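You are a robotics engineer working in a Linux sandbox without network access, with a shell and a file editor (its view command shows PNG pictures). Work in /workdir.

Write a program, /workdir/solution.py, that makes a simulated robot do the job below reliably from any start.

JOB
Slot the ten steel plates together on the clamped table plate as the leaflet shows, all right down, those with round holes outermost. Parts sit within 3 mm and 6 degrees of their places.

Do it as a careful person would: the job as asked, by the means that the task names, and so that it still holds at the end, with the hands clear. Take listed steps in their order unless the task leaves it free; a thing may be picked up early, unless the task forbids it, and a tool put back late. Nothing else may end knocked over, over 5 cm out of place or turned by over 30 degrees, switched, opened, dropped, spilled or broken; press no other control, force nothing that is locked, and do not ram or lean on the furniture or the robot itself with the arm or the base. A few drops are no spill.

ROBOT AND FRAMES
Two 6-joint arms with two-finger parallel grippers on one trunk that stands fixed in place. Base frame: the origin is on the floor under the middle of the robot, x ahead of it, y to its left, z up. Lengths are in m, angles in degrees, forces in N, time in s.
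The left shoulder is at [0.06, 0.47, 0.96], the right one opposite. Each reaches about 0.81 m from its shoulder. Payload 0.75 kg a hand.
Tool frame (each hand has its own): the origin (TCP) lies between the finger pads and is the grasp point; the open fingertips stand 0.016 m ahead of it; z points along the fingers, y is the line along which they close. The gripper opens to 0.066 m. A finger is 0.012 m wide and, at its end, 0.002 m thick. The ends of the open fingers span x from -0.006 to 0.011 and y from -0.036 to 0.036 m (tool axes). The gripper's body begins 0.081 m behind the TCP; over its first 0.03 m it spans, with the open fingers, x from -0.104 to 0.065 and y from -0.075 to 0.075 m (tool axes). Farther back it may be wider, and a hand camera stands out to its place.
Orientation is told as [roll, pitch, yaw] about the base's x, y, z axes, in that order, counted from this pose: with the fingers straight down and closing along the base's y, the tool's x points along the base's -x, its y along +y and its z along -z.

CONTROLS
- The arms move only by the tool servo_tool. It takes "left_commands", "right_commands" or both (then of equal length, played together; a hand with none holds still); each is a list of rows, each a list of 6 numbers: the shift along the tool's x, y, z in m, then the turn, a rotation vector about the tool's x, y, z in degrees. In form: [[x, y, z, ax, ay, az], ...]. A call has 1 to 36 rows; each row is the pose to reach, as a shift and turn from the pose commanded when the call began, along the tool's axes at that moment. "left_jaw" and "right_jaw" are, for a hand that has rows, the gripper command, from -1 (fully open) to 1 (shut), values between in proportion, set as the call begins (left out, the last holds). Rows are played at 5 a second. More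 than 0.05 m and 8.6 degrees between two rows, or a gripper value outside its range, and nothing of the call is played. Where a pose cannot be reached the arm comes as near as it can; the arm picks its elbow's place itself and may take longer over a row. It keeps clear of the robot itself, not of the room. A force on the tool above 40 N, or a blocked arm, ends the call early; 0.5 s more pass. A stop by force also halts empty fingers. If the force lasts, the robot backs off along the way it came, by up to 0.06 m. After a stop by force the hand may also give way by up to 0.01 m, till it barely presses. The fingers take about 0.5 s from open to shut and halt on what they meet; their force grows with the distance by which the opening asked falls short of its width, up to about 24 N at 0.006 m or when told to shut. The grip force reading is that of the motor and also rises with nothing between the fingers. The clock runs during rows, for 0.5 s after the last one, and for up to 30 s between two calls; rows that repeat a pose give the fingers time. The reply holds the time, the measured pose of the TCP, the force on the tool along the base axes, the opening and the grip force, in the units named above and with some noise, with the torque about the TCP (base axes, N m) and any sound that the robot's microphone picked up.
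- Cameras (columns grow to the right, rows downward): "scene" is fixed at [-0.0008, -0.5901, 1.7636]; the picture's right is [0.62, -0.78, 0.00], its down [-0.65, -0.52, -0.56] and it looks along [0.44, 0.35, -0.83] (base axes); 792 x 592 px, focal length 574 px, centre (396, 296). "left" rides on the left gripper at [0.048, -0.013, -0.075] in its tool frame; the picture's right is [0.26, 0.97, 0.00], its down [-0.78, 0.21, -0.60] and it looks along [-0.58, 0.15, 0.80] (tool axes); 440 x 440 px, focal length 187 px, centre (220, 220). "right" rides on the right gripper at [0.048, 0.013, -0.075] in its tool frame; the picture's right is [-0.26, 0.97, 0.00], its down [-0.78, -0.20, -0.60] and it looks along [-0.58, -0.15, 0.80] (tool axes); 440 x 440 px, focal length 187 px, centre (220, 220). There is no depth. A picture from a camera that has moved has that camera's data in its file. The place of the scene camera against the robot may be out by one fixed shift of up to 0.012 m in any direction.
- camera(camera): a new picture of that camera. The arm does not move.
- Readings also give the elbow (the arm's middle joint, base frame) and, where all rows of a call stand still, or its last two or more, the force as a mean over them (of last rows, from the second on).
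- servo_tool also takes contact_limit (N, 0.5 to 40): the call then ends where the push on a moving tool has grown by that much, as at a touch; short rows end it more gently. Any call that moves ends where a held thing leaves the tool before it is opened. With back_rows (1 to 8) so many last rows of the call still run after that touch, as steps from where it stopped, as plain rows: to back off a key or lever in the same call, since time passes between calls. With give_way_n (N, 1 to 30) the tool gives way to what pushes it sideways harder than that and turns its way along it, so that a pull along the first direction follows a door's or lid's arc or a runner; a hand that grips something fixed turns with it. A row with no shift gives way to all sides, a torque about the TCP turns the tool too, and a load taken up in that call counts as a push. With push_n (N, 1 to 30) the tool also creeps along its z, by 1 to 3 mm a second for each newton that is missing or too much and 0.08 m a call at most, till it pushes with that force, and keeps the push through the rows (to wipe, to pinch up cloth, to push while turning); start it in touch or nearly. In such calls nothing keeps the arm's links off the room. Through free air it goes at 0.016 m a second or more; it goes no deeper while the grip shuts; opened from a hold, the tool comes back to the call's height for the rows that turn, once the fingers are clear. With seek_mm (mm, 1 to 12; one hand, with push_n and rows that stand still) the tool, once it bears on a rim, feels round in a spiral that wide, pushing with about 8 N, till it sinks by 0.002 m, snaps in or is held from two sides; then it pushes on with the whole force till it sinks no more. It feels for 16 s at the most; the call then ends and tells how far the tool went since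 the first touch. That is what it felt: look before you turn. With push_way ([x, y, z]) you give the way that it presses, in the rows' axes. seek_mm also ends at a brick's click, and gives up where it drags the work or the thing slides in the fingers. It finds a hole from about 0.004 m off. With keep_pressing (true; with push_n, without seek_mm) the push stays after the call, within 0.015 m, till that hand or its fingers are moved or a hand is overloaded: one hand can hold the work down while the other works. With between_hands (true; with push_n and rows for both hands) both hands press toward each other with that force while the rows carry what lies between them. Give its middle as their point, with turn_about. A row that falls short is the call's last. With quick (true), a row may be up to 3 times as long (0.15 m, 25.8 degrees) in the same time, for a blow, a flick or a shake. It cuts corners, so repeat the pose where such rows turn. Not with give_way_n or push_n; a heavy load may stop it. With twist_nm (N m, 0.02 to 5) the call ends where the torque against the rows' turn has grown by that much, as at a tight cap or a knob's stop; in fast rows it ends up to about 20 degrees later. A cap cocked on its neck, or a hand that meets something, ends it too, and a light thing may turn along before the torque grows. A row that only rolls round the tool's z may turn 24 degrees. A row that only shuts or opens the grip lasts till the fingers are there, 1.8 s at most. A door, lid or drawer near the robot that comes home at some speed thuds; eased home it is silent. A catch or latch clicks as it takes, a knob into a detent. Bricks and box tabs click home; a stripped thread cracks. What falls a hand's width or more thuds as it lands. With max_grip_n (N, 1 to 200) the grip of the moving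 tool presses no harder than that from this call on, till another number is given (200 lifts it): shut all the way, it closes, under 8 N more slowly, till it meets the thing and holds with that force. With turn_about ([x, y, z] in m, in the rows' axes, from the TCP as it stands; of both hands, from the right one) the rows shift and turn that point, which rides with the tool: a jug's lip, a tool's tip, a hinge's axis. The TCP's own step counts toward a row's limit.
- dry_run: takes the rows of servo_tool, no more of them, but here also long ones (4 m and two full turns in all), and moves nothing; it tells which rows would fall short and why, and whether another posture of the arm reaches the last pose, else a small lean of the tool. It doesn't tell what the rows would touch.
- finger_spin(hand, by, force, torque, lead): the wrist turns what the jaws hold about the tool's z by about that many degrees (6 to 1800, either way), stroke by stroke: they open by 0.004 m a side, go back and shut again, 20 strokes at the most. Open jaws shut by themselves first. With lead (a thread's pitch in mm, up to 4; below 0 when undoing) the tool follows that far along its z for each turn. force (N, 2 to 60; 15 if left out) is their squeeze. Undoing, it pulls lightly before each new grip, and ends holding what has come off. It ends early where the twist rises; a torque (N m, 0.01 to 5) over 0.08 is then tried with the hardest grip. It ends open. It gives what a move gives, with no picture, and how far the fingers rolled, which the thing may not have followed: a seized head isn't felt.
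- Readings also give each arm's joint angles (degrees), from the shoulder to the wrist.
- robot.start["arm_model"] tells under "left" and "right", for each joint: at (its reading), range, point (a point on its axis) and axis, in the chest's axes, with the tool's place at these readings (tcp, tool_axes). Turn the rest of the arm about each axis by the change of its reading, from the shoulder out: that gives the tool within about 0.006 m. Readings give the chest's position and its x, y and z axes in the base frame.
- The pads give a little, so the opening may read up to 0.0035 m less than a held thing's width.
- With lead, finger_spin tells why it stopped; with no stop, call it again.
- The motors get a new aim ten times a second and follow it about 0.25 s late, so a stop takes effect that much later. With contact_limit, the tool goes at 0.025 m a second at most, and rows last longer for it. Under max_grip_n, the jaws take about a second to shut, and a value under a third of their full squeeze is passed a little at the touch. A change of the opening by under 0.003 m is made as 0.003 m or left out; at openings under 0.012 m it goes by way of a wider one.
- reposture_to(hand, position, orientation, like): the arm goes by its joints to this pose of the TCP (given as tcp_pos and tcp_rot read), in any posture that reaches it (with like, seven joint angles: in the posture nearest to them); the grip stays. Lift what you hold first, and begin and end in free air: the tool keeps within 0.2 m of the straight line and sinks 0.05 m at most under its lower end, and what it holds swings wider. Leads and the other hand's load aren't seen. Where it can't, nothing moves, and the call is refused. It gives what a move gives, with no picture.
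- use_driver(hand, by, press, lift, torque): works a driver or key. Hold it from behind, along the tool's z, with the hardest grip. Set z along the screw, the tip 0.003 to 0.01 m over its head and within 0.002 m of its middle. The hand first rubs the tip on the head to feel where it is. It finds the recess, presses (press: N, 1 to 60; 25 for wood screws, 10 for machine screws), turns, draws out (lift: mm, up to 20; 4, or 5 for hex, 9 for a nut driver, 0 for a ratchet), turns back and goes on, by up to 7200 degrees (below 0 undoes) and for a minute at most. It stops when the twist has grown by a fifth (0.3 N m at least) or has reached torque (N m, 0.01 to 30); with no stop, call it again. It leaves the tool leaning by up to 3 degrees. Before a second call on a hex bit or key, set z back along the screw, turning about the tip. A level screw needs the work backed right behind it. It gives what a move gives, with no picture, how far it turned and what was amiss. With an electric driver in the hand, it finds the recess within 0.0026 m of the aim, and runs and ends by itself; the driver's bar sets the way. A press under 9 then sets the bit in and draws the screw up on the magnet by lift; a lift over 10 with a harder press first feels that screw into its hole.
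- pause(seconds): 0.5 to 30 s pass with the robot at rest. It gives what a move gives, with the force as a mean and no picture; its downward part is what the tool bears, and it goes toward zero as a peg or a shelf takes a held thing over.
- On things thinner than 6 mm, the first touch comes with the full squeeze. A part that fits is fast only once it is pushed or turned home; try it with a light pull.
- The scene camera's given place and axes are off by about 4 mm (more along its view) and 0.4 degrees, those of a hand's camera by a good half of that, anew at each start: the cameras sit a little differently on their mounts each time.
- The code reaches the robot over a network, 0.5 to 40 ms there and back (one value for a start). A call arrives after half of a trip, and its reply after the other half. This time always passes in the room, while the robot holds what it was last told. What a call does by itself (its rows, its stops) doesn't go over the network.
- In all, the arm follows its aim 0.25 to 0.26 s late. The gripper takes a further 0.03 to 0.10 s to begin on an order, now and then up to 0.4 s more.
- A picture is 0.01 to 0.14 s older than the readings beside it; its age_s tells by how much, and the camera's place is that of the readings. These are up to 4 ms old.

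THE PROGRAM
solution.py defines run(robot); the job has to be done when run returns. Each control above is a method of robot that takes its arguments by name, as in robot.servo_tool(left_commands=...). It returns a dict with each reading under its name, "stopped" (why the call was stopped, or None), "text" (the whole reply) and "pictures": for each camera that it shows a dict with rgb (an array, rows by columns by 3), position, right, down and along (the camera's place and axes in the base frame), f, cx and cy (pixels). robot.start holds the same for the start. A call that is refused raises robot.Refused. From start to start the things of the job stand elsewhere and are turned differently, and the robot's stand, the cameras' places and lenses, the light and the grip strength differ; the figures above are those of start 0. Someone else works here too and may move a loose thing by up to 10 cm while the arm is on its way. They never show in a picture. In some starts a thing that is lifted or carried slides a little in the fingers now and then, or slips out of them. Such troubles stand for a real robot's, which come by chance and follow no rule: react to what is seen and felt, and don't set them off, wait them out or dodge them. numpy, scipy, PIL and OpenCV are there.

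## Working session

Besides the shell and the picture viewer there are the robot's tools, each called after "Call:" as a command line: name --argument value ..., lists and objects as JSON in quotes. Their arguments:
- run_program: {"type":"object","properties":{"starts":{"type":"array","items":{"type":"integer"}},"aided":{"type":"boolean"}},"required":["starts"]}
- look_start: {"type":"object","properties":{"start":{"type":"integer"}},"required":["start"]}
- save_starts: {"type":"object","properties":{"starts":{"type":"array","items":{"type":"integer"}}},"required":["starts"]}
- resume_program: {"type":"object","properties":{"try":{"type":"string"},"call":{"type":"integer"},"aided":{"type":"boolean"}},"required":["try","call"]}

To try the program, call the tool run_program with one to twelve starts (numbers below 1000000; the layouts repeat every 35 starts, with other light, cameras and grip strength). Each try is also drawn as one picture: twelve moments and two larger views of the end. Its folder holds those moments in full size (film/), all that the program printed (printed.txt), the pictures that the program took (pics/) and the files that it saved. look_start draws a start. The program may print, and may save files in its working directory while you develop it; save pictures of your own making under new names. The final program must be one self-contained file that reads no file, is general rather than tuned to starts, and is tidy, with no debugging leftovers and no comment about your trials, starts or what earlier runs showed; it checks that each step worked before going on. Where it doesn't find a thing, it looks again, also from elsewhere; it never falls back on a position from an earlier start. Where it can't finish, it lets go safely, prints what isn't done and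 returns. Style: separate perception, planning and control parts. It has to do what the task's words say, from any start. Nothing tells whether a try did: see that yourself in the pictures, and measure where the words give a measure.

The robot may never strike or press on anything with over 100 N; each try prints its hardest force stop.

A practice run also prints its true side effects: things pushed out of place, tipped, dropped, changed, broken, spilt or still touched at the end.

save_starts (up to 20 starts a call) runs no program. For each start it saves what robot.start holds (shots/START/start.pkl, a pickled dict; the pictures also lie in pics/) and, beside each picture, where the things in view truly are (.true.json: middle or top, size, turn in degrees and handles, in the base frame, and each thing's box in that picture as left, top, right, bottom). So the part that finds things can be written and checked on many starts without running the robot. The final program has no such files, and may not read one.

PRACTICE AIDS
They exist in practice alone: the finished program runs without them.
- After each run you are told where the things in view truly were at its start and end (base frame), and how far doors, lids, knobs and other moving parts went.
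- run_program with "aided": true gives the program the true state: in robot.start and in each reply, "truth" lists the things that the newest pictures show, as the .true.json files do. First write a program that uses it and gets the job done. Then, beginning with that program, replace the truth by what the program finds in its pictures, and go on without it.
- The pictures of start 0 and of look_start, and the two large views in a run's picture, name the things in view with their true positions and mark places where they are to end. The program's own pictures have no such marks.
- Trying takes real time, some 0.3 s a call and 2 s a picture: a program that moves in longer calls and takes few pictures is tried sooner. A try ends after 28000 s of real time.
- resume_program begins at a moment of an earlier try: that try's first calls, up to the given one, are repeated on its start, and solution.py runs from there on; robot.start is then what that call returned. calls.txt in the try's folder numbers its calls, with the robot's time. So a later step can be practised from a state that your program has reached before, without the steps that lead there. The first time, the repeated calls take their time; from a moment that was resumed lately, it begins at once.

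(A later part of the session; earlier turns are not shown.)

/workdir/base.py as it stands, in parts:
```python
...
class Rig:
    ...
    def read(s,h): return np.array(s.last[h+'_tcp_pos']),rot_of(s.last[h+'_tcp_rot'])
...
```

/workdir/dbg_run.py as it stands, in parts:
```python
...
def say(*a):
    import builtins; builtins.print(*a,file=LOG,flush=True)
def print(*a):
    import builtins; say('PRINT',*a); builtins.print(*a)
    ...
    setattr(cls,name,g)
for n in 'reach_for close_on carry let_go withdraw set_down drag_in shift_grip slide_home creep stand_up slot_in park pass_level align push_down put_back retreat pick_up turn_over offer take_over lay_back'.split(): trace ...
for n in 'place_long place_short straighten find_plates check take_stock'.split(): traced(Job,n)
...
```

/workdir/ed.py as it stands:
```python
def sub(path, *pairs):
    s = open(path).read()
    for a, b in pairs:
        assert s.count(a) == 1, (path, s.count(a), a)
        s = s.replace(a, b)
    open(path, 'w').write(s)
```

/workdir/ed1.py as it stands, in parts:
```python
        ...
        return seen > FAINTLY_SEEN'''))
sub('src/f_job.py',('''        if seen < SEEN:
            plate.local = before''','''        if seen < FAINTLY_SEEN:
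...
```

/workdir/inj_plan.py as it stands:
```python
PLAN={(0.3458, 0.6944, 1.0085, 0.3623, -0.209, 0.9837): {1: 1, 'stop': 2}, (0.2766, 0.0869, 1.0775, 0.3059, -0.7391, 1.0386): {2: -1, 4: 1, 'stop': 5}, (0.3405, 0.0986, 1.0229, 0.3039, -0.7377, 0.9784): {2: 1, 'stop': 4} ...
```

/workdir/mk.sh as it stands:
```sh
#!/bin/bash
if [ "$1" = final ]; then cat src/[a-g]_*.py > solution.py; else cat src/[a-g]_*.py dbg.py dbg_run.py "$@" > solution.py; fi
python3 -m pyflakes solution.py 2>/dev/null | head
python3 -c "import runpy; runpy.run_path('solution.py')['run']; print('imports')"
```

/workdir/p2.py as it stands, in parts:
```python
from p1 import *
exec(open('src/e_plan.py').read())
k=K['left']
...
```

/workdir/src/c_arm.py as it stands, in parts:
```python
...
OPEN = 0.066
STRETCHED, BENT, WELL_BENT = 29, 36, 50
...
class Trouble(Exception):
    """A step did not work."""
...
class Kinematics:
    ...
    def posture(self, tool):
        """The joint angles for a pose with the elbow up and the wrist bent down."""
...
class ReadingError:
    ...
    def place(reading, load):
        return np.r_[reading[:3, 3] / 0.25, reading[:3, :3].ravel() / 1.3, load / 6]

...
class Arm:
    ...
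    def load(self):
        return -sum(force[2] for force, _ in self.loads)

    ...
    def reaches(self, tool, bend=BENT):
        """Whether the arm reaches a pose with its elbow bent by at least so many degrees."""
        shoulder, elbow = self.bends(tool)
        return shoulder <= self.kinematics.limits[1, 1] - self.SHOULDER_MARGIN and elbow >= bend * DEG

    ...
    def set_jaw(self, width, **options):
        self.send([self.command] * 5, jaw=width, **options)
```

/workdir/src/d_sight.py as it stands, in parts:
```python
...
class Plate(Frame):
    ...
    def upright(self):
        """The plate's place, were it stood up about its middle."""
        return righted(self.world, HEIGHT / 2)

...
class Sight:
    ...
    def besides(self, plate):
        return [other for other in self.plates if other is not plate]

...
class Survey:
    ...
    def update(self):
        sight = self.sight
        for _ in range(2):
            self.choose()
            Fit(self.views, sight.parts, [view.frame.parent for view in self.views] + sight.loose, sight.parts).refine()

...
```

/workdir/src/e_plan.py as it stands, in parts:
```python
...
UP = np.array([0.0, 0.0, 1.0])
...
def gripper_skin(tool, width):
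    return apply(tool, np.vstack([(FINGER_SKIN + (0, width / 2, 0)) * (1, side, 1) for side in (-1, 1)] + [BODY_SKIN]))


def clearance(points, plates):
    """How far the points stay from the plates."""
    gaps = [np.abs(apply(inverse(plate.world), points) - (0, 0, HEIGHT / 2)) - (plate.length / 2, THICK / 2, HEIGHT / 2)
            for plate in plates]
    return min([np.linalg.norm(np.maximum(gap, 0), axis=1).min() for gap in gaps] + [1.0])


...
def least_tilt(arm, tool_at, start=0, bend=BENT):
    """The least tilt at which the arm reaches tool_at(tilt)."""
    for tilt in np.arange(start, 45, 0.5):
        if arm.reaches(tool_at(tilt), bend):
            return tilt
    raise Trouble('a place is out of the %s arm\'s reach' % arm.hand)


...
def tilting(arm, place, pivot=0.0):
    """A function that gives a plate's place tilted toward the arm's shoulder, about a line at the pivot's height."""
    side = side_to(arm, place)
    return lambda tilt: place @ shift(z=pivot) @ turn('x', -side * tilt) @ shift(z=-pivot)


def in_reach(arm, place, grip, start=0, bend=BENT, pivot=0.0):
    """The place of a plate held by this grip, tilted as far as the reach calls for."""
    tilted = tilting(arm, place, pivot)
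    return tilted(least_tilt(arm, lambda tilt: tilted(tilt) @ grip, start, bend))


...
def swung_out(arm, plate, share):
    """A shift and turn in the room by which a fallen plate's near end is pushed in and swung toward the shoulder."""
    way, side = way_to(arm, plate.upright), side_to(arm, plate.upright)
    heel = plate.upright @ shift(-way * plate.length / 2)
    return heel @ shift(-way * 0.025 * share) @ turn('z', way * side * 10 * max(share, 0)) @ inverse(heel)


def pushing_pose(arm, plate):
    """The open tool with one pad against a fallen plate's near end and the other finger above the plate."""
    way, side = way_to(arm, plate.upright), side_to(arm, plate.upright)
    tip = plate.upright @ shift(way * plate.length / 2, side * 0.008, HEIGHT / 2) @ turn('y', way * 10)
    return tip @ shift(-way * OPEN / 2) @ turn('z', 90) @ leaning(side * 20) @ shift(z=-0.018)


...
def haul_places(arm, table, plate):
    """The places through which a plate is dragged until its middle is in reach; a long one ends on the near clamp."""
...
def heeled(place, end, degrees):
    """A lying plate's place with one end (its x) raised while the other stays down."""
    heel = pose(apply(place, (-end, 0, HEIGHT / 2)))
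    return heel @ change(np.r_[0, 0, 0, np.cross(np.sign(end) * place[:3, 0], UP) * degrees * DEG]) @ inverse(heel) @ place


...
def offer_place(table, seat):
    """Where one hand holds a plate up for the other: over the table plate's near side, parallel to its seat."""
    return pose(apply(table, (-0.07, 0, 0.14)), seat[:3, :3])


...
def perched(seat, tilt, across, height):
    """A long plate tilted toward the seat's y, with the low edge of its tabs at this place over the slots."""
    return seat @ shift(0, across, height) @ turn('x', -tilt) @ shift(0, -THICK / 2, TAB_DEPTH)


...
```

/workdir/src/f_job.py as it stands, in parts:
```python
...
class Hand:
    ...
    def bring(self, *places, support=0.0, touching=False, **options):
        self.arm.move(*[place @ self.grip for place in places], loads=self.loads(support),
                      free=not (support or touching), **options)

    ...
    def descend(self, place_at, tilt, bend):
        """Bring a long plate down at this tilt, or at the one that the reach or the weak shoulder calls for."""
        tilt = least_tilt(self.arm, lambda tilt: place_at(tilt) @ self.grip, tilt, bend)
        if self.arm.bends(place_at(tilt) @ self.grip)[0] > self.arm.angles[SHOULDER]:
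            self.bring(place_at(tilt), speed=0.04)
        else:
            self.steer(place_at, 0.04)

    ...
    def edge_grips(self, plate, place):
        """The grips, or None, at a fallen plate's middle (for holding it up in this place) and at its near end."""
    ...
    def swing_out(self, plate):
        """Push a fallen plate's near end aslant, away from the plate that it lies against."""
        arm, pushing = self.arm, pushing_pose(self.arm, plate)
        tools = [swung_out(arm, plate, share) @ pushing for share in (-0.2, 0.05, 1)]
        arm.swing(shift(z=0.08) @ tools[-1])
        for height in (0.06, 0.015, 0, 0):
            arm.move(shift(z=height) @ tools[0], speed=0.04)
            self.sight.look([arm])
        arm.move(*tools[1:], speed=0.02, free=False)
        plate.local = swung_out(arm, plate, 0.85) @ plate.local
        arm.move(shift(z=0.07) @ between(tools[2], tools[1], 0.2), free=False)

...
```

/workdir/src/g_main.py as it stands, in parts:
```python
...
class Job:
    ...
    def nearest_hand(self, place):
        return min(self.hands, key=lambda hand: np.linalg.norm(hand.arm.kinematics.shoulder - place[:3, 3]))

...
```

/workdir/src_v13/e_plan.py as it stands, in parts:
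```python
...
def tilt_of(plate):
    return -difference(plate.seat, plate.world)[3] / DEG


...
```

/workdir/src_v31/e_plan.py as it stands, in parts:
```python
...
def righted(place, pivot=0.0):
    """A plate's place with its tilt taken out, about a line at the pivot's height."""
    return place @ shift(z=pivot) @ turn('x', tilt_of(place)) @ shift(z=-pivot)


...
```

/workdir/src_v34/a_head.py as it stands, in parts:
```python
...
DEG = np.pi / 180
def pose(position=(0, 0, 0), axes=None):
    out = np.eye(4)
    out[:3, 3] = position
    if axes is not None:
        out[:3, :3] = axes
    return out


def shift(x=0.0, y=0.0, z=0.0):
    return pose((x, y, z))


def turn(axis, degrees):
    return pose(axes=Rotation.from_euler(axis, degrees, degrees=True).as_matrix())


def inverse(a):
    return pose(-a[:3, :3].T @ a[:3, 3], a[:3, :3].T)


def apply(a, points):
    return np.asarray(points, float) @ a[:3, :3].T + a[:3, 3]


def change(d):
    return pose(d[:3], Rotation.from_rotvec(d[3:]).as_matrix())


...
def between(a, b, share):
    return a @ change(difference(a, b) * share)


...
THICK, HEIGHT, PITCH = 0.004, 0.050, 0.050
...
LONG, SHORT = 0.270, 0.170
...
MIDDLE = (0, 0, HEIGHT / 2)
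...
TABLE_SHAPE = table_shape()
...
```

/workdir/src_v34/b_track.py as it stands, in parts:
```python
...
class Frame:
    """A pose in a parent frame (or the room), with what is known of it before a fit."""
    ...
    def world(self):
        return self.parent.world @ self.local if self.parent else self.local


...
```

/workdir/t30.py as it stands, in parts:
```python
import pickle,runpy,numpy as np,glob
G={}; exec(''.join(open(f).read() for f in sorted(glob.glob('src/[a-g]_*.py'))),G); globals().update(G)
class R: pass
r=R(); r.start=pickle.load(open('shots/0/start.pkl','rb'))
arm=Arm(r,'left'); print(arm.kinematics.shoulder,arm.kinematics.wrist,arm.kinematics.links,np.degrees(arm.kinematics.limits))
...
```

```bash
cd /workdir && python3 - <<'E'
exec(open('ed.py').read())
sub('src/e_plan.py',
("""    heel = pose(apply(place, (-end, 0, HEIGHT / 2)))
    return heel @ change(np.r_[0, 0, 0, np.cross(np.sign(end) * place[:3, 0], UP) * degrees * DEG]) @ inverse(heel) @ place
""","""    heel, axis = apply(place, (-end, 0, HEIGHT / 2)), np.cross(np.sign(end) * place[:3, 0], UP)
    return change(np.r_[heel, axis * degrees * DEG]) @ pose(-heel) @ place
"""))
E
cat > t31.py <<'E'
import pickle,runpy,numpy as np,glob
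np.set_printoptions(suppress=True,precision=3,linewidth=200)
G={}; exec(''.join(open(f).read() for f in sorted(glob.glob('src/[a-g]_*.py'))),G); globals().update(G)
class R: pass
r=R(); r.start=pickle.load(open('shots/0/start.pkl','rb'))
T=pose((0.58,0.005,0.754))
def scene(longs,rack,shorts=range(6)):
    j=Job(r); s=j.sight; s.table=Frame(T,shape=TABLE_SHAPE)
    s.plates=[Plate(pose((x,0.005,0.754))@turn('z',90),LONG) for x in longs]+[Plate(pose((x,0.31,0.748))@turn('z',90),LONG) for x in rack]+[Plate(pose((0.58,-0.185-0.046*k,0.748)),SHORT) for k in shorts]
    return j
def q(arm,t): return np.degrees(arm.kinematics.posture(t)).round(0)
def test(name,j,mid,yaw,way,L=LONG):
    p=Plate(pose(mid)@turn('z',yaw)@turn('x',way)@shift(z=-HEIGHT/2),L); j.sight.plates.append(p)
    seat=T@turn('z',90*(L==LONG)); place=offer_place(T,seat); h=j.nearest_hand(p.world); a=h.arm; oth=j.sight.besides(p)
    print('==',name,a.hand)
    for _ in range(4):
        m,e=h.edge_grips(p,place); print('  at',apply(p.world,MIDDLE),'yaw %.0f'%(np.arctan2(p.world[1,0],p.world[0,0])/DEG),'middle',None if m is None else np.degrees(np.arcsin(m[0,2])).round(),'end',None if e is None else np.degrees(np.arcsin(e[0,2])).round())
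        if m is not None:
            print('    tilt',least_tilt(a,lambda t:tilting(a,p.upright,HEIGHT/2)(t)@m,0,STRETCHED),q(a,p.upright@m)); break
        if e is None:
            pp=pushing_pose(a,p)
            for s in (-0.2,0.05,1):
                t=swung_out(a,p,s)@pp; print('    push',t[:3,3],q(a,t),q(a,shift(z=0.06)@t),'clear %.4f self %.4f'%(clearance(gripper_skin(t,OPEN),oth),clearance(gripper_skin(t,OPEN),[p])),'low %.4f'%(gripper_skin(t,OPEN)[:,2].min()-0.754))
            p.local=swung_out(a,p,0.85)@p.local
        else:
            g=inverse(p.world)@p.upright@e; end=np.sign(e[0,3])*L/2; P=haul_places(a,T,p)
            for pl in [p.world]+[heeled(between(p.world,P[0],s),end,8) for s in (0,.2,.4,.6,1)]+[heeled(P[-1],end,8),heeled(P[-1],end,3)]:
                t=pl@g; print('    haul',t[:3,3],q(a,t),a.reaches(t,STRETCHED),'clear %.4f plate %.4f'%(clearance(gripper_skin(t,HEIGHT),oth),clearance(apply(pl,p.shape.points),oth)))
            p.local=heeled(P[-1],end,3*(L==LONG))
test('a',scene([],[0.502,0.554,0.606]),(0.579,-0.004,0.756),85,-90)
test('a2',scene([],[0.502,0.554,0.606]),(0.58,0.011,0.756),90,-90)
test('a3',scene([],[0.502,0.554,0.606]),(0.625,0.011,0.756),90,90)
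test('b',scene([0.605],[0.554,0.606]),(0.527,0.011,0.756),90,-90)
test('b2',scene([0.605],[0.554,0.606]),(0.576,0.011,0.756),90,90)
test('d2',scene([0.605,0.555,0.655],[]),(0.526,0.011,0.756),90,90)
test('e',scene([0.605,0.555,0.655,0.505],[],[0,1,2,3]),(0.58,-0.03,0.806),0,90,SHORT)
E
python3 t31.py
```

```text
== a right
  at [ 0.579 -0.004  0.756] yaw -95 middle None end -12.0
    haul [ 0.569 -0.119  0.767] [ 32.  67.  35.  10.  71. 124.] True clear 0.0246 plate 0.0423
    haul [ 0.569 -0.115  0.802] [ 34.  61.  35.   3.  82. 128.] False clear 0.0504 plate 0.0433
    haul [ 0.55  -0.116  0.802] [ 35.  65.  31.   3.  81. 132.] True clear 0.0474 plate 0.0421
    haul [ 0.531 -0.117  0.802] [ 36.  58.  45.   3.  74. 136.] True clear 0.0447 plate 0.0398
    haul [ 0.512 -0.118  0.802] [ 37.  53.  54.   3.  69. 140.] True clear 0.0422 plate 0.0378
    haul [ 0.474 -0.119  0.802] [ 40.  46.  68.   2.  62. 148.] True clear 0.0382 plate 0.0353
    haul [ 0.447 -0.157  0.802] [ 38.  38.  84.   2.  54. 157.] True clear 0.0196 plate 0.0291
    haul [ 0.446 -0.16   0.78 ] [ 37.  37.  90.   5.  44. 154.] True clear 0.0122 plate 0.0291
  at [ 0.503 -0.061  0.763] yaw -120 middle -12.0 end -12.0
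    tilt 0.0 [ 42.  62.  43.   3.  66. 161.]
== a2 left
  at [0.58  0.011 0.756] yaw -90 middle None end 19.0
    haul [0.58  0.126 0.767] [ 28.  66.  37.  18.  68. 113.] True clear 0.0085 plate 0.0290
    haul [0.58  0.122 0.802] [ 31.  74.  16.   9.  87. 121.] False clear 0.0368 plate 0.0313
    haul [0.558 0.125 0.802] [ 32.  60.  42.   9.  72. 123.] True clear 0.0335 plate 0.0289
    haul [0.537 0.126 0.802] [ 33.  54.  54.   9.  65. 128.] True clear 0.0305 plate 0.0238
    haul [0.516 0.128 0.802] [ 34.  49.  64.   9.  60. 132.] True clear 0.0255 plate 0.0264
    haul [0.474 0.129 0.802] [ 37.  41.  78.   8.  51. 143.] True clear 0.0203 plate 0.0196
    haul [0.447 0.167 0.802] [ 36.  34.  93.   6.  43. 152.] True clear 0.0179 plate 0.0244
    haul [0.446 0.17  0.78 ] [ 35.  34.  98.  12.  33. 146.] True clear 0.0129 plate 0.0244
  at [0.503 0.071 0.763] yaw -60 middle 12.0 end 12.0
    tilt 0.0 [ 41.  60.  48.   3.  64. 160.]
== a3 left
  at [0.625 0.011 0.756] yaw 90 middle None end None
    push [0.611 0.121 0.778] [  33.   61.   47.   -4.   50. -143.] [  33.   56.   45.   -3.   57. -144.] clear 0.0000 self 0.0049 low 0.0007
    push [0.609 0.115 0.778] [  34.   61.   46.   -4.   51. -142.] [  34.   57.   43.   -4.   58. -142.] clear 0.0024 self 0.0000 low 0.0007
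    push [0.569 0.085 0.778] [  40.   58.   52.  -12.   50. -122.] [  40.   53.   50.  -11.   57. -124.] clear 0.0299 self 0.0182 low 0.0007
  at [ 0.605 -0.012  0.756] yaw 98 middle None end -26.0
    haul [0.588 0.102 0.767] [ 29.  66.  40.  24.  60. 118.] True clear 0.0091 plate 0.0341
    haul [0.589 0.098 0.802] [ 31.  75.  16.  14.  80. 128.] False clear 0.0494 plate 0.0339
    haul [0.566 0.105 0.802] [ 32.  59.  44.  15.  65. 128.] True clear 0.0414 plate 0.0412
    haul [0.543 0.111 0.802] [ 32.  53.  58.  15.  58. 129.] True clear 0.0385 plate 0.0377
    haul [0.52  0.117 0.802] [ 33.  47.  68.  15.  52. 131.] True clear 0.0296 plate 0.0332
    haul [0.474 0.129 0.802] [ 36.  39.  85.  15.  42. 136.] True clear 0.0185 plate 0.0196
    haul [0.447 0.167 0.802] [ 35.  31.  99.  14.  34. 145.] True clear 0.0185 plate 0.0244
    haul [0.446 0.17  0.78 ] [ 34.  32. 104.  25.  25. 133.] True clear 0.0145 plate 0.0244
  at [0.503 0.071 0.763] yaw 120 middle 1.0 end -12.0
    tilt 6.0 [ 42.  71.  25.  -1.  88. -18.]
== b left
  at [0.527 0.011 0.756] yaw -90 middle None end 12.0
    haul [0.527 0.126 0.767] [ 33.  55.  58.  12.  61. 118.] True clear 0.0146 plate 0.0290
    haul [0.527 0.122 0.802] [ 36.  57.  48.   3.  73. 125.] True clear 0.0374 plate 0.0314
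    haul [0.516 0.125 0.802] [ 36.  54.  54.   3.  70. 129.] True clear 0.0347 plate 0.0300
    haul [0.505 0.126 0.802] [ 37.  51.  59.   3.  67. 133.] True clear 0.0326 plate 0.0345
    haul [0.495 0.128 0.802] [ 37.  49.  64.   3.  65. 138.] True clear 0.0356 plate 0.0328
    haul [0.474 0.129 0.802] [ 39.  45.  71.   2.  61. 147.] True clear 0.0517 plate 0.0213
    haul [0.447 0.167 0.802] [ 37.  37.  86.   2.  53. 156.] True clear 0.0645 plate 0.0108
    haul [0.446 0.17  0.78 ] [ 36.  37.  92.   5.  43. 153.] True clear 0.0593 plate 0.0108
  at [0.503 0.071 0.763] yaw -60 middle 12.0 end 12.0
    tilt 0.0 [ 41.  60.  48.   3.  64. 160.]
== b2 left
  at [0.576 0.011 0.756] yaw 90 middle None end None
    push [0.562 0.121 0.778] [  36.   51.   67.   -6.   41. -138.] [  36.   45.   65.   -5.   48. -139.] clear 0.0000 self 0.0049 low 0.0007
    push [0.56  0.115 0.778] [  37.   51.   66.   -7.   41. -137.] [  37.   46.   64.   -6.   48. -138.] clear 0.0021 self 0.0000 low 0.0007
    push [0.52  0.085 0.778] [  43.   50.   68.  -15.   42. -116.] [  43.   44.   67.  -13.   49. -118.] clear 0.0431 self 0.0182 low 0.0007
  at [ 0.556 -0.012  0.756] yaw 98 middle None end -12.0
    haul [0.539 0.102 0.767] [ 35.  60.  48.  10.  64. 129.] True clear 0.0147 plate 0.0044
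    haul [0.54  0.098 0.802] [ 37.  66.  29.   3.  82. 135.] True clear 0.0249 plate 0.0044
    haul [0.527 0.105 0.802] [ 37.  59.  42.   3.  75. 137.] True clear 0.0367 plate 0.0062
    haul [0.513 0.111 0.802] [ 37.  55.  52.   3.  71. 140.] True clear 0.0421 plate 0.0095
    haul [0.5   0.117 0.802] [ 38.  51.  59.   3.  67. 142.] True clear 0.0393 plate 0.0133
    haul [0.474 0.129 0.802] [ 39.  45.  71.   2.  61. 147.] True clear 0.0517 plate 0.0213
    haul [0.447 0.167 0.802] [ 37.  37.  86.   2.  53. 156.] True clear 0.0645 plate 0.0108
    haul [0.446 0.17  0.78 ] [ 36.  37.  92.   5.  43. 153.] True clear 0.0593 plate 0.0108
  at [0.503 0.071 0.763] yaw 120 middle 1.0 end -12.0
    tilt 6.0 [ 42.  71.  25.  -1.  88. -18.]
== d2 left
  at [0.526 0.011 0.756] yaw 90 middle None end None
    push [0.512 0.121 0.778] [  39.   44.   81.  -10.   34. -132.] [  39.   38.   80.   -8.   41. -134.] clear 0.0297 self 0.0049 low 0.0007
    push [0.51  0.115 0.778] [  40.   44.   80.  -10.   34. -130.] [  40.   38.   79.   -9.   42. -132.] clear 0.0314 self 0.0000 low 0.0007
    push [0.47  0.085 0.778] [  47.   44.   81.  -19.   37. -108.] [  47.   38.   80.  -17.   45. -111.] clear 0.0640 self 0.0182 low 0.0007
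  at [ 0.506 -0.012  0.756] yaw 98 middle None end -12.0
    haul [0.489 0.102 0.767] [ 38.  51.  67.  10.  54. 131.] True clear 0.0147 plate 0.0044
    haul [0.49  0.098 0.802] [ 40.  52.  57.   3.  68. 137.] True clear 0.0249 plate 0.0044
    haul [0.487 0.105 0.802] [ 40.  50.  60.   3.  67. 139.] True clear 0.0275 plate 0.0000
    haul [0.483 0.111 0.802] [ 39.  49.  63.   3.  65. 141.] True clear 0.0301 plate 0.0000
    haul [0.48  0.117 0.802] [ 39.  47.  66.   3.  64. 143.] True clear 0.0328 plate 0.0000
    haul [0.474 0.129 0.802] [ 39.  45.  71.   2.  61. 147.] True clear 0.0383 plate 0.0000
    haul [0.447 0.167 0.802] [ 37.  37.  86.   2.  53. 156.] True clear 0.0708 plate 0.0000
    haul [0.446 0.17  0.78 ] [ 36.  37.  92.   5.  43. 153.] True clear 0.0688 plate 0.0000
  at [0.503 0.071 0.763] yaw 120 middle 1.0 end -12.0
    tilt 6.0 [ 42.  71.  25.  -1.  88. -18.]
== e right
  at [ 0.58  -0.03   0.806] yaw 180 middle None end -19.0
    haul [ 0.515 -0.03   0.812] [  48.   62.   38.  -15.   68. -127.] True clear 0.0010 plate 0.0000
    haul [ 0.517 -0.03   0.833] [  46.   73.   16.   -8.   89. -134.] False clear 0.0141 plate 0.0011
    haul [ 0.507 -0.045  0.833] [  46.   60.   35.   -8.   76. -137.] True clear 0.0112 plate 0.0000
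    haul [ 0.498 -0.059  0.833] [  45.   53.   49.   -7.   69. -141.] True clear 0.0115 plate 0.0047
    haul [ 0.489 -0.073  0.833] [  45.   49.   58.   -7.   64. -145.] True clear 0.0130 plate 0.0030
    haul [ 0.471 -0.101  0.833] [  43.   41.   72.   -5.   57. -154.] True clear 0.0191 plate 0.0000
    haul [ 0.471 -0.101  0.833] [  43.   41.   72.   -5.   57. -154.] True clear 0.0191 plate 0.0000
    haul [ 0.469 -0.102  0.82 ] [  44.   39.   79.   -9.   47. -151.] True clear 0.0142 plate 0.0000
  at [ 0.53  -0.08   0.806] yaw -160 middle -12.0 end -12.0
    tilt 0.0 [  41.   56.   49.   -5.   65. -157.]
```

```bash
cd /workdir && python3 - <<'E'
exec(open('ed.py').read())
sub('src/e_plan.py',("turn('y', way * 10)","turn('y', way * 7)"))
sub('src/f_job.py',("(-0.2, 0.05, 1)","(-0.16, 0.05, 1)"))
E
cat > inj6.py <<'E'
# injected drops over the table; the case is chosen by the start's tcps (see PLAN): n:(height,across,tilt)
ONCE={}
def case(h):
    return min(PLAN.items(),key=lambda e:np.linalg.norm(np.array(e[0])-np.r_[h.sight.robot.start['left_tcp_pos'],h.sight.robot.start['right_tcp_pos']]))[1]
def drop(h):
    say('INJECT drop',h.place[:3,3],tilt_of(h.place)); h.arm.set_jaw(0.013); h.arm.set_jaw(0); raise Trouble('injected drop')
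_sd=Hand.set_down
def sd(h,spot,across,bend):
    n=len(h.sight.slotted); c=case(h)
    if n in c and n not in ONCE:
        ONCE[n]=1; h.descend(lambda t: perched(spot,t,c[n][1],c[n][0]),c[n][2],bend); drop(h)
    _sd(h,spot,across,bend)
Hand.set_down=sd
_pl=Hand.pass_level
def pl(h,place,level,tol):
    n=len(h.sight.slotted); c=case(h)
    if n in c and n not in ONCE:
        ONCE[n]=1; p=shift(z=h.sight.table.world[2,3]+c[n][0]-place[2,3],y=c[n][1])@righted(place); h.bring(in_reach(h.arm,p,h.grip,c[n][2])); drop(h)
    _pl(h,place,level,tol)
Hand.pass_level=pl
_fill=Job.fill
def fill(j,*a):
    if len(j.done)<case(j.hands[0])['stop']: _fill(j,*a)
Job.fill=fill
E
sed -i 's/ pick_up turn_over/ swing_out haul pick_up turn_over/' dbg_run.py
python3 plan.py "{1:{0:(0.045,0,14),1:(0.07,0,14),'stop':2},2:{0:(0.065,0,14),1:(0.04,0.003,14),'stop':2},4:{1:(0.075,0,14),3:(0.06,0,14),'stop':4},8:{0:(0.02,0.006,14),2:(0.06,0,14),'stop':3},10:{3:(0.03,0.004,14),4:(0.085,0.012,8),'stop':5},12:{4:(0.085,0.03,10),5:(0.085,0,12),'stop':6}}" >/dev/null && ./mk.sh inj_plan.py inj6.py
```

```text
imports
```

Call:
run_program --starts '[1,2,4,8,10,12]' --aided true

```text
start 1: the program ran to its end; ended at 561 s after 221 calls; force stops 0; side effects: none; picture: runs/039_start1/film.png
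truly, at the start (base frame, m): long holed plate middle [0.606, 0.31, 0.77], turned -90.0 degrees; long plain rib middle [0.502, 0.31, 0.77], turned -90.0 degrees; long plain rib middle [0.658, 0.31, 0.77], turned -90.0 degrees; long holed plate middle [0.554, 0.31, 0.77], turned -90.0 degrees; short holed plate middle [0.58, -0.277, 0.773], turned 0.0 degrees; short plain rib middle [0.58, -0.185, 0.773], turned 0.0 degrees; short plain rib middle [0.58, -0.231, 0.773], turned 0.0 degrees; short plain rib middle [0.58, -0.323, 0.773], turned 0.0 degrees; short plain rib middle [0.58, -0.415, 0.773], turned 0.0 degrees; short holed plate middle [0.58, -0.369, 0.773], turned 0.0 degrees; green tray middle [0.6, -0.625, 0.757], turned -90.0 degrees
truly, at the end (base frame, m): long holed plate middle [0.606, 0.31, 0.77], turned -90.0 degrees; long plain rib middle [0.502, 0.31, 0.77], turned -90.0 degrees; long plain rib middle [0.498, -0.063, 0.762], turned -118.0 degrees; long holed plate middle [0.554, 0.31, 0.77], turned -90.0 degrees; short holed plate middle [0.58, -0.277, 0.773], turned 0.0 degrees; short plain rib middle [0.58, -0.185, 0.773], turned 0.0 degrees; short plain rib middle [0.58, -0.231, 0.773], turned 0.0 degrees; short plain rib middle [0.58, -0.323, 0.773], turned 0.0 degrees; short plain rib middle [0.58, -0.415, 0.773], turned 0.0 degrees; short holed plate middle [0.58, -0.369, 0.773], turned 0.0 degrees
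Looking again, since injected drop
Looking again, since the right arm does not reach that far
Looking again, since the right arm does not reach that far
Giving up, since the right arm does not reach that far
Not done: 10 plates are not slotted in, and 0 are not right down.

start 2: the program ran to its end; ended at 597 s after 239 calls; force stops 0; side effects: none; picture: runs/039_start2/film.png
truly, at the start (base frame, m): long holed plate middle [0.606, 0.31, 0.77], turned -90.0 degrees; long plain rib middle [0.502, 0.31, 0.77], turned -90.0 degrees; long plain rib middle [0.658, 0.31, 0.77], turned -90.0 degrees; long holed plate middle [0.554, 0.31, 0.77], turned -90.0 degrees; short holed plate middle [0.58, -0.277, 0.773], turned 0.0 degrees; short plain rib middle [0.58, -0.185, 0.773], turned 0.0 degrees; short plain rib middle [0.58, -0.231, 0.773], turned 0.0 degrees; short plain rib middle [0.58, -0.323, 0.773], turned 0.0 degrees; short plain rib middle [0.58, -0.415, 0.773], turned 0.0 degrees; short holed plate middle [0.58, -0.369, 0.773], turned 0.0 degrees
truly, at the end (base frame, m): long holed plate middle [0.606, 0.31, 0.77], turned -90.0 degrees; long plain rib middle [0.502, 0.31, 0.77], turned -90.0 degrees; long plain rib middle [0.577, -0.031, 0.756], turned 108.0 degrees; long holed plate middle [0.554, 0.31, 0.77], turned -90.0 degrees; short holed plate middle [0.58, -0.277, 0.773], turned 0.0 degrees; short plain rib middle [0.58, -0.185, 0.773], turned 0.0 degrees; short plain rib middle [0.58, -0.231, 0.773], turned 0.0 degrees; short plain rib middle [0.58, -0.323, 0.773], turned 0.0 degrees; short plain rib middle [0.58, -0.415, 0.773], turned 0.0 degrees; short holed plate middle [0.58, -0.369, 0.773], turned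 0.0 degrees; table top leaflet middle [0.823, -0.084, 0.873], turned -92.0 degrees
Looking again, since injected drop
Looking again, since the right arm does not reach that far
Looking again, since the right arm does not reach that far
Once more, since a move of the left arm was refused: it found no way there; nothing moved
Once more, since a move of the left arm was refused: it found no way there; nothing moved
Giving up, since a move of the left arm was refused: it found no way there; nothing moved
Not done: 10 plates are not slotted in, and 0 are not right down.

start 4: the program ran to its end; ended at 617 s after 287 calls; force stops 0; side effects: none; picture: runs/039_start4/film.png
truly, at the start (base frame, m): long holed plate middle [0.606, 0.31, 0.77], turned -90.0 degrees; long plain rib middle [0.502, 0.31, 0.77], turned -90.0 degrees; long plain rib middle [0.658, 0.31, 0.77], turned -90.0 degrees; long holed plate middle [0.554, 0.31, 0.77], turned -90.0 degrees; short holed plate middle [0.58, -0.277, 0.773], turned 0.0 degrees; short plain rib middle [0.58, -0.185, 0.773], turned 0.0 degrees; short plain rib middle [0.58, -0.231, 0.773], turned 0.0 degrees; short plain rib middle [0.58, -0.323, 0.773], turned 0.0 degrees; short plain rib middle [0.58, -0.415, 0.773], turned 0.0 degrees; short holed plate middle [0.58, -0.369, 0.773], turned 0.0 degrees
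truly, at the end (base frame, m): long holed plate middle [0.606, 0.31, 0.77], turned -90.0 degrees; long plain rib middle [0.495, 0.065, 0.761], turned -59.0 degrees; long plain rib middle [0.605, 0.006, 0.776], turned -90.0 degrees; long holed plate middle [0.554, 0.31, 0.77], turned -90.0 degrees; short holed plate middle [0.58, -0.277, 0.773], turned 0.0 degrees; short plain rib middle [0.58, -0.185, 0.773], turned 0.0 degrees; short plain rib middle [0.58, -0.231, 0.773], turned 0.0 degrees; short plain rib middle [0.58, -0.323, 0.773], turned 0.0 degrees; short plain rib middle [0.58, -0.415, 0.773], turned 0.0 degrees; short holed plate middle [0.58, -0.369, 0.773], turned 0.0 degrees
Looking again, since injected drop
Looking again, since the left arm does not reach that far
Looking again, since the left arm does not reach that far
Giving up, since the left arm does not reach that far
Not done: 9 plates are not slotted in, and 0 are not right down.

start 8: the program ran to its end; ended at 684 s after 342 calls; force stops 2, the hardest at 40 N; side effects: none; picture: runs/039_start8/film.png
truly, at the start (base frame, m): long holed plate middle [0.606, 0.31, 0.77], turned -90.0 degrees; long plain rib middle [0.502, 0.31, 0.77], turned -90.0 degrees; long plain rib middle [0.658, 0.31, 0.77], turned -90.0 degrees; long holed plate middle [0.554, 0.31, 0.77], turned -90.0 degrees; short holed plate middle [0.58, -0.277, 0.773], turned 0.0 degrees; short plain rib middle [0.58, -0.185, 0.773], turned 0.0 degrees; short plain rib middle [0.58, -0.231, 0.773], turned 0.0 degrees; short plain rib middle [0.58, -0.323, 0.773], turned 0.0 degrees; short plain rib middle [0.58, -0.415, 0.773], turned 0.0 degrees; short holed plate middle [0.58, -0.369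, 0.773], turned 0.0 degrees
truly, at the end (base frame, m): long holed plate middle [0.696, 0.088, 0.754], turned -92.0 degrees; long plain rib middle [0.555, 0.005, 0.776], turned -90.0 degrees; long plain rib middle [0.605, 0.005, 0.776], turned 90.0 degrees; long holed plate middle [0.655, 0.005, 0.776], turned -90.0 degrees; short holed plate middle [0.58, -0.277, 0.773], turned 0.0 degrees; short plain rib middle [0.58, -0.185, 0.773], turned 0.0 degrees; short plain rib middle [0.58, -0.231, 0.773], turned 0.0 degrees; short plain rib middle [0.58, -0.323, 0.773], turned 0.0 degrees; short plain rib middle [0.58, -0.415, 0.773], turned 0.0 degrees; short holed plate middle [0.58, -0.369, 0.773], turned 0.0 degrees
Looking again, since injected drop
Once more, since the right arm was stopped: stopped in row 4 (right hand): the force on the tool passed its limit at 40 N (the readings are from after the stop); the commanded pose is now the measured one
Once more, since the right arm was stopped: stopped in row 5 (right hand): the force on the tool passed its limit at 40 N (the readings are from after the stop); the commanded pose is now the measured one
Looking again, since injected drop
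Not done: 7 plates are not slotted in, and 0 are not right down.

start 10: the program ran to its end; ended at 482 s after 258 calls; force stops 0; side effects: none; picture: runs/039_start10/film.png
truly, at the start (base frame, m): long holed plate middle [0.606, 0.31, 0.77], turned -90.0 degrees; long plain rib middle [0.502, 0.31, 0.77], turned -90.0 degrees; long plain rib middle [0.658, 0.31, 0.77], turned -90.0 degrees; long holed plate middle [0.554, 0.31, 0.77], turned -90.0 degrees; short holed plate middle [0.58, -0.277, 0.773], turned 0.0 degrees; short plain rib middle [0.58, -0.185, 0.773], turned 0.0 degrees; short plain rib middle [0.58, -0.231, 0.773], turned 0.0 degrees; short plain rib middle [0.58, -0.323, 0.773], turned 0.0 degrees; short plain rib middle [0.58, -0.415, 0.773], turned 0.0 degrees; short holed plate middle [0.58, -0.369, 0.773], turned 0.0 degrees; green tray middle [0.6, -0.625, 0.757], turned -90.0 degrees
truly, at the end (base frame, m): long holed plate middle [0.655, 0.005, 0.776], turned -90.0 degrees; long plain rib middle [0.555, 0.005, 0.776], turned -90.0 degrees; long plain rib middle [0.605, 0.005, 0.776], turned -90.0 degrees; long holed plate middle [0.505, 0.005, 0.776], turned -90.0 degrees; short holed plate middle [0.58, -0.277, 0.773], turned 0.0 degrees; short plain rib middle [0.58, -0.185, 0.773], turned 0.0 degrees; short plain rib middle [0.58, -0.231, 0.773], turned 0.0 degrees; short plain rib middle [0.58, -0.323, 0.773], turned 0.0 degrees; short plain rib middle [0.58, -0.07, 0.779], turned 0.0 degrees; short holed plate middle [0.58, -0.369, 0.773], turned 0.0 degrees
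Looking again, since injected drop
Looking again, since injected drop
Not done: 5 plates are not slotted in, and 0 are not right down.

start 12: the program ran to its end; ended at 1095 s after 412 calls; force stops 0; side effects: none; picture: runs/039_start12/film.png
truly, at the start (base frame, m): long holed plate middle [0.606, 0.31, 0.77], turned -90.0 degrees; long plain rib middle [0.502, 0.31, 0.77], turned -90.0 degrees; long plain rib middle [0.658, 0.31, 0.77], turned -90.0 degrees; long holed plate middle [0.554, 0.31, 0.77], turned -90.0 degrees; short holed plate middle [0.58, -0.277, 0.773], turned 0.0 degrees; short plain rib middle [0.58, -0.185, 0.773], turned 0.0 degrees; short plain rib middle [0.58, -0.231, 0.773], turned 0.0 degrees; short plain rib middle [0.58, -0.323, 0.773], turned 0.0 degrees; short plain rib middle [0.58, -0.415, 0.773], turned 0.0 degrees; short holed plate middle [0.58, -0.369, 0.773], turned 0.0 degrees
truly, at the end (base frame, m): long holed plate middle [0.655, 0.006, 0.776], turned -90.0 degrees; long plain rib middle [0.555, 0.006, 0.776], turned -90.0 degrees; long plain rib middle [0.605, 0.005, 0.776], turned -90.0 degrees; long holed plate middle [0.505, 0.005, 0.776], turned -90.0 degrees; short holed plate middle [0.58, -0.277, 0.773], turned 0.0 degrees; short plain rib middle [0.58, -0.185, 0.773], turned 0.0 degrees; short plain rib middle [0.58, -0.231, 0.773], turned 0.0 degrees; short plain rib middle [0.58, -0.323, 0.773], turned 0.0 degrees; short plain rib middle [0.58, -0.049, 0.804], turned 0.0 degrees; short holed plate middle [0.58, -0.369, 0.773], turned 0.0 degrees
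Looking again, since injected drop
Looking again, since the plate is not where it was
Looking again, since the plate is not where it was
Giving up, since a fallen plate is not where it was shifted to
Not done: 6 plates are not slotted in, and 0 are not right down.
```

```bash
cd /workdir && cat > lg.sh <<'E'
#!/bin/bash
# lg.sh run_start from to : condensed log after the first injection
awk '/INJECT/{f=1} f' runs/$1/log.txt | grep -v "^    0.17 .*74[0-9]\.[0-9 ]\]\|^    0.17 .*750\.\|^    0.27 .* 3[01][0-9]\.\|surprise\|nudge\|> retreat\|^left_\|^right_\|> take_stock\|> find_pl\|> straighten\|FAULT" | sed -e 's/ off \[[^]]*\]//' -e 's/ tabs \[\[.*\]\]//' | cut -c1-150 | sed -n "$2,$3p"
E
chmod +x lg.sh; ./lg.sh 039_start1 1 60; echo; echo; ./lg.sh 039_start2 1 75
```

```text
INJECT drop [ 0.61 -0.01  0.81] 13.05872482061118
PRINT Looking again, since injected drop
> let_go c43
   go r [-1.3  0.5 -1.6 -0.1  0.3  0.2] q [ 41.  32.  87. -10.  20.  16.] F [-1.3, -0.3, -5.8] w 0.0659
   go l [-1.9 -1.8 -0.3 -0.   0.2 -0.2] q [ 35.  61.  29.  20.  57. 109.] F [19.9, -13.7, -0.8] w 0.013
SURVEY False table [ 6.4 -8.1 -5.8  0.   0.   0.4]
    0.27 False STRAY [ 586.2 -471.5  741. ] yaw 179.7 holes 0.14 [0.   0.   0.   0.   0.22 0.64 0.3 ]
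SURVEY True table [ 6.4 -8.1 -5.8  0.   0.   0.4]
    0.27 False  [582.7 -10.1 756.9] yaw 91.4 holes 0.01 [0.5  0.55 0.46 0.   0.47 0.24 0.  ]
=== plate [ 0.59 -0.02  0.75] to [ 0.61 -0.    0.75] call 79
> haul c79
> reach_for c79
   go r [ 0.2  1.3  1.5 -0.3  0.1 -0.2] q [ 30.  63.  36.  12.  78. 119.] F [2.3, 1.1, 2.3] w 0.0659
      plate moved [ 0.7 -0.3  0.1 -0.2  0.1  0.4] sup [0.73] ERR [-0.4 -0.3  0.2] yaw 0.5 tilt 91.0/90
   go r [ 0.3  0.8  1.6  0.1 -0.1 -0.1] q [ 30.  66.  33.  13.  79. 118.] F [-13.1, -6.7, 1.9] w 0.0659
      plate moved [-0.3 -0.1  0.1 -0.1  0.1  0.1] sup [0.74] ERR [-0.4 -0.   0.2] yaw 0.6 tilt 90.9/90
   go r [ 1.4  0.1  3.2  0.2 -0.  -0.1] q [ 30.  67.  33.  13.  77. 117.] F [2.4, 0.7, 4.2] w 0.0659
> close_on c85
#26 c87 GLANCE [-0.5  1.8  0.5 -0.3  0.1 -0.6] sup 0.31
   go r [ 0.3  1.8  0.2  0.4 -0.3  0.7] q [ 37.  39.  82.   4.  57. 156.] F [10.3, 8.0, -6.8] w 0.0497
   go r [-0.5  0.9  0.2 -0.4  0.1  0.5] q [ 36.  38.  88.   6.  48. 153.] F [8.7, 7.4, -4.0] w 0.0497
> let_go c89
> withdraw c90
   go r [-1.3 -1.8 -2.2 -0.   0.1 -0.2] q [ 36.  34.  88.   6.  52. 154.] F [-1.6, -0.8, -5.9] w 0.0627
      plate moved [-1.  -0.7  3.9  0.1  1.4 -1.2] sup [0.65 0.73] ERR [-0.9  0.3  0.1] yaw -0.1 tilt 91.3/90
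> pick_up c97
> reach_for c97
   go r [ 0.5 -0.6  4.3  0.  -0.2 -0. ] q [ 41.  59.  41.   6.  73. 159.] F [4.1, 3.4, 3.0] w 0.0657
      plate moved [-0.5  0.5 -0.4 -0.2 -0.1  0. ] sup [0.71] ERR [-0.3  0.6  0.7] yaw -0.2 tilt 91.1/90
   go r [ 0.6  0.1  1.9  0.4 -0.4  0. ] q [ 41.  61.  41.   6.  71. 159.] F [-7.6, -6.9, 3.1] w 0.0657
      plate moved [ 0.4 -0.4  0.  -0.2  0.   0.2] sup [0.7] ERR [-0.5  0.3  0.4] yaw -0.1 tilt 90.9/90
   go r [ 1.7 -0.   2.9  0.2 -0.3 -0.2] q [ 41.  64.  40.   6.  70. 159.] F [-17.4, -14.8, 5.0] w 0.0655
> close_on c103
#30 c105 GLANCE [-0.5 -0.1  2.1 -0.8  0.1  0. ] sup 0.58
> carry c105
   go r [-1.3 -0.1 -6.3 -0.3  0.6  0.1] q [ 39.  65.  34.  11.  78. 158.] F [-1.0, -0.2, -9.8] w 0.0498
   go r [-0.9 -0.2 -1.9 -0.3  0.3 -0.1] q [ 38.  65.  24.  14.  87. 160.] F [-3.0, -0.8, -8.9] w 0.0498
   go r [ 1.1 -0.   4.7  0.4 -0.1  0. ] q [ 38.  65.  23.  14.  88. 159.] F [-5.3, -3.1, -7.8] w 0.0498
   go r [-1.1 -2.2 -5.6 -0.4  0.5  0.1] q [ 38.  65.  25.  14.  87. 159.] F [-11.9, -8.7, -6.1] w 0.0498
   go r [-1.  -1.1  3.5 -0.2  0.4  0.1] q [ 38.  65.  25.  23.  91. 161.] F [-16.8, -12.7, -4.8] w 0.0498
   go r [-1.8 -1.3 -3.1 -0.5  0.5 -0.1] q [ 37.  65.  29.  32.  91. 162.] F [11.7, 9.2, -2.9] w 0.0498
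   go r [ 1.  -0.8  4.  -0.7  1.3  1.1] q [ 38.  65.  29.  37.  93. 163.] F [-8.6, -6.7, -2.9] w 0.0498
PRINT Looking again, since the right arm does not reach that far
> put_back c112
> lay_back c112
   go r [ 0.6  0.3  1.2  0.2 -0.2  0.3] q [ 41.  61.  42.   5.  70. 160.] F [0.7, 1.9, -1.3] w 0.0498
   go r [-0.4 -1.5 -0.3 -0.   0.   0.1] q [ 41.  63.  42.   5.  68. 160.] F [-3.8, -3.6, 6.8] w 0.0498
> let_go c114
> withdraw c115
   go r [-0.9  0.  -2.3 -0.3  0.3 -0. ] q [ 41.  60.  40.   5.  73. 160.] F [-1.7, -1.8, -4.4] w 0.0629
   go r [ -2.6  -1.7 -11.8  -0.7   0.8   0.2] q [ 41.  57.  31.   5.  86. 161.] F [-10.8, -8.6, -3.0] w 0.0629
SURVEY True table [ 6.4 -8.1 -5.8  0.   0.   0.4]
    0.27 False  [520.6 -69.8 762.7] yaw -117.5 holes 0.01 [0.53 0.54 0.   0.   0.51 0.48 0.  ]
SURVEY True table [ 6.4 -8.1 -5.8  0.   0.   0.4]
    0.27 False  [520.6 -69.8 762.7] yaw -117.5 holes 0.01 [0.53 0.54 0.   0.   0.51 0.48 0.  ]
=== plate [ 0.53 -0.08  0.76] to [ 0.61 -0.    0.75] call 148
> pick_up c148
> reach_for c148
   go r [ 1.  -0.3  0.   0.  -0.2 -0.4] q [ 41.  60.  40.   6.  73. 159.] F [3.9, 3.2, 2.9] w 0.0658
      plate moved [ 0.4  0.1 -0.1 -0.1 -0.5  0.1] sup [0.72] ERR [0.1 0.1 0.5] yaw 0.1 tilt 90.7/90


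INJECT drop [0.61 0.   0.81] 14.516220948429666
PRINT Looking again, since injected drop
> let_go c43
   go r [ 0.2 -1.4 -0.8 -0.1  0.3  0.2] q [ 42.  33.  85. -19.  21.  21.] F [0.8, 0.8, -5.4] w 0.0661
   go l [ 0.8  0.4  2.1 -0.3 -0.4  0. ] q [ 35.  60.  31.  19.  57. 113.] F [20.8, -13.6, 0.2] w 0.013
SURVEY False table [ 2.1 -2.8 -6.   0.   0.  -0. ]
SURVEY True table [ 2.1 -2.8 -6.   0.   0.  -0. ]
    0.27 False  [574.2 -20.9 756.1] yaw 78.1 holes 0.01 [0.56 0.6  0.18 0.   0.46 0.5  0.  ]
=== plate [ 0.58 -0.02  0.75] to [0.61 0.   0.75] call 79
> haul c79
> reach_for c79
   go r [ 0.8 -0.7  1.7  0.  -0.2 -0.3] q [ 34.  50.  60.   6.  61. 133.] F [3.3, 2.6, 3.0] w 0.0661
      plate moved [-0.1  0.2  0.2 -0.1 -0.2  0.2] sup [0.75] ERR [ 0.6 -0.2  0.3] yaw -0.1 tilt 90.1/90
   go r [-0.3 -0.4  0.1 -0.1 -0.2  0.1] q [ 35.  52.  61.   6.  59. 133.] F [0.3, -0.1, 2.4] w 0.0661
      plate moved [-0.3 -0.4  0.1  0.1  0.1  0.2] sup [0.72] ERR [ 0.5  0.1 -0.1] yaw -0.0 tilt 90.2/90
   go r [-0.7 -1.1  3.6  0.  -0.1  0. ] q [ 35.  53.  62.   6.  57. 132.] F [-8.3, -7.1, 6.9] w 0.0658
> close_on c85
#26 c87 GLANCE [-0.4 -0.3  0.4 -0.2 -0.  -0.2] sup 0.74
   go r [-0.1  3.1  0.4  0.3 -0.5  0.3] q [ 40.  38.  84.  -2.  54. 159.] F [10.8, 8.5, -6.2] w 0.0499
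   go r [-0.7  2.8 -0.3 -0.2  0.   0.5] q [ 39.  38.  90.   0.  45. 157.] F [8.4, 7.1, -5.3] w 0.0499
> let_go c89
> withdraw c90
   go r [-1.7 -0.7 -2.7 -0.2  0.4  0.1] q [ 39.  33.  89.   0.  50. 157.] F [-2.2, -0.6, -6.0] w 0.0629
      plate moved [ 1.3 -0.4 -1.3  0.1 -0.5 -0.6] sup [0.68 0.75] ERR [-0.2  0.3  0. ] yaw -0.1 tilt 90.5/90
> pick_up c97
> reach_for c97
   go r [ 0.9  0.1  1.7 -0.1  0.1  0.1] q [ 43.  60.  40.   0.  72. 162.] F [4.9, 4.1, 3.4] w 0.0658
      plate moved [-0.2  0.1 -0.3 -0.1 -0.1 -0.3] sup [0.72] ERR [0.2 0.3 0.1] yaw -0.1 tilt 90.4/90
   go r [ 0.2  0.1  0.4 -0.   0.1  0.3] q [ 43.  61.  43.   0.  67. 163.] F [5.3, 4.1, 2.5] w 0.0658
      plate moved [ 0.2 -0.4  0.  -0.1  0.1  0. ] sup [0.71] ERR [ 0.   0.1 -0.3] yaw -0.1 tilt 90.4/90
   go r [-0.3  1.   4.2  0.  -0.2 -0.2] q [ 43.  62.  44.  -0.  65. 163.] F [0.7, 0.5, 6.7] w 0.0655
> close_on c103
#30 c105 GLANCE [-0.2 -0.4  1.  -0.4 -0.2  0. ] sup 0.68
> carry c105
   go r [-2.   0.2 -1.9 -0.4  0.1  0. ] q [ 41.  62.  37.   6.  74. 160.] F [2.7, 3.3, -7.8] w 0.0499
   go r [-0.1  0.9  1.5 -0.1 -0.2  0.4] q [ 40.  62.  29.   9.  83. 160.] F [-5.3, -4.4, -9.4] w 0.0499
   go r [-0.2  0.9 -0.6 -0.2 -0.4 -0.1] q [ 40.  62.  29.   9.  82. 160.] F [9.6, 8.4, -1.8] w 0.0499
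   go r [-0.2  2.   0.4  0.1 -0.1 -0. ] q [ 40.  62.  29.  10.  82. 160.] F [8.8, 8.2, -7.4] w 0.0499
   go r [-1.1  0.4  0.6 -0.3 -0.  -0. ] q [ 40.  62.  30.  17.  85. 161.] F [-2.1, -0.7, -3.5] w 0.0499
   go r [-0.8 -0.1  1.8 -0.4  0.2 -0.1] q [ 40.  62.  30.  25.  87. 162.] F [-17.3, -14.0, -4.2] w 0.0499
   go r [ 0.5  1.1  4.2  0.1 -0.3  0.4] q [ 40.  62.  32.  32.  87. 162.] F [5.7, 3.5, -1.9] w 0.0499
   go r [ 0.   0.9  0.7 -1.4  1.7  1.7] q [ 43.  62.  33.  33.  88. 164.] F [-2.7, -2.8, -3.9] w 0.0499
PRINT Looking again, since the right arm does not reach that far
> put_back c113
> lay_back c113
   go r [-1.6  0.2 -0.8 -0.  -0.  -0.1] q [ 44.  60.  44.  -1.  66. 163.] F [-11.5, -10.0, -1.8] w 0.0499
   go r [ 0.4  1.8 -0.4  0.3 -0.3 -0.1] q [ 44.  62.  44.  -1.  64. 163.] F [4.3, 5.7, 3.1] w 0.0499
> let_go c115
> withdraw c116
   go r [ 2.   0.2  4.3  0.1 -0.4 -0.2] q [ 44.  59.  42.  -1.  69. 164.] F [13.8, 14.2, -2.3] w 0.0629
   go r [-0.5 -0.3 -1.5 -0.2  0.3  0.1] q [ 43.  56.  32.  -1.  82. 163.] F [-16.4, -15.7, -2.9] w 0.0629
SURVEY True table [ 2.1 -2.8 -6.   0.   0.  -0. ]
    0.27 False  [525.1 -70.1 761.6] yaw -120.1 holes 0.01 [0.58 0.51 0.   0.   0.52 0.42 0.  ]
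SURVEY True table [ 2.1 -2.8 -6.   0.   0.  -0. ]
    0.27 False  [525.1 -70.1 761.6] yaw -120.1 holes 0.01 [0.58 0.51 0.   0.   0.52 0.42 0.  ]
=== plate [ 0.53 -0.07  0.76] to [0.61 0.   0.75] call 149
> pick_up c149
> reach_for c149
   go r [ 0.9 -0.1  1.  -0.1 -0.  -0.1] q [ 43.  60.  41.  -0.  71. 163.] F [4.9, 4.0, 4.3] w 0.0658
      plate moved [ 0.1  0.6  0.1 -0.1 -0.3  0. ] sup [0.73] ERR [-0.1 -0.   0.2] yaw -0.4 tilt 90.1/90
   go r [ 0.6  0.6  1.6  0.1 -0.2  0.2] q [ 43.  61.  42.  -0.  68. 163.] F [3.0, 1.2, 4.2] w 0.0658
      plate moved [ 0.3 -0.4  0.1  0.   0.   0.1] sup [0.72] ERR [-0.3 -0.3 -0.2] yaw -0.3 tilt 90.1/90
   go r [ 1.2  0.5  4.1  0.  -0.3  0.1] q [ 43.  63.  42.  -0.  66. 163.] F [2.2, 1.4, 6.7] w 0.0658
> close_on c155
#43 c157 GLANCE [-0.1 -0.2  1.1 -0.4 -0.  -0. ] sup 0.67
> carry c157
   go r [-1.  -0.6 -3.3 -0.2  0.1  0. ] q [ 41.  63.  36.   6.  74. 160.] F [-4.3, -3.1, -8.6] w 0.0499
   go r [-0.5  0.9  0.2 -0.2 -0.1  0.1] q [ 40.  63.  27.   8.  83. 161.] F [12.0, 10.2, -6.6] w 0.0499
   go r [ -3.2  -2.1 -10.9  -0.8   0.6   0.1] q [ 40.  63.  30.   9.  82. 160.] F [8.6, 9.7, -4.9] w 0.0499
   go r [-2.  -0.5 -5.6 -0.4  0.5  0.1] q [ 40.  63.  28.   9.  83. 160.] F [-2.7, -1.1, -8.1] w 0.0499
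   go r [ 0.4 -0.4  1.7 -0.  -0.3  0.1] q [ 40.  63.  28.  17.  85. 161.] F [10.3, 9.2, -5.9] w 0.0499
   go r [ 0.8 -0.5 -1.2  0.1 -0.1 -0.2] q [ 40.  63.  31.  24.  86. 162.] F [7.4, 6.0, -3.2] w 0.0499
   go r [-1.  -1.2 -2.3 -0.2  0.4  0.2] q [ 41.  63.  33.  32.  87. 162.] F [10.6, 8.3, -2.9] w 0.0499
   go r [ 0.6 -0.  -1.8 -1.2  1.4  1.5] q [ 43.  63.  32.  33.  88. 164.] F [-3.6, -3.7, -7.6] w 0.0499
PRINT Looking again, since the right arm does not reach that far
```

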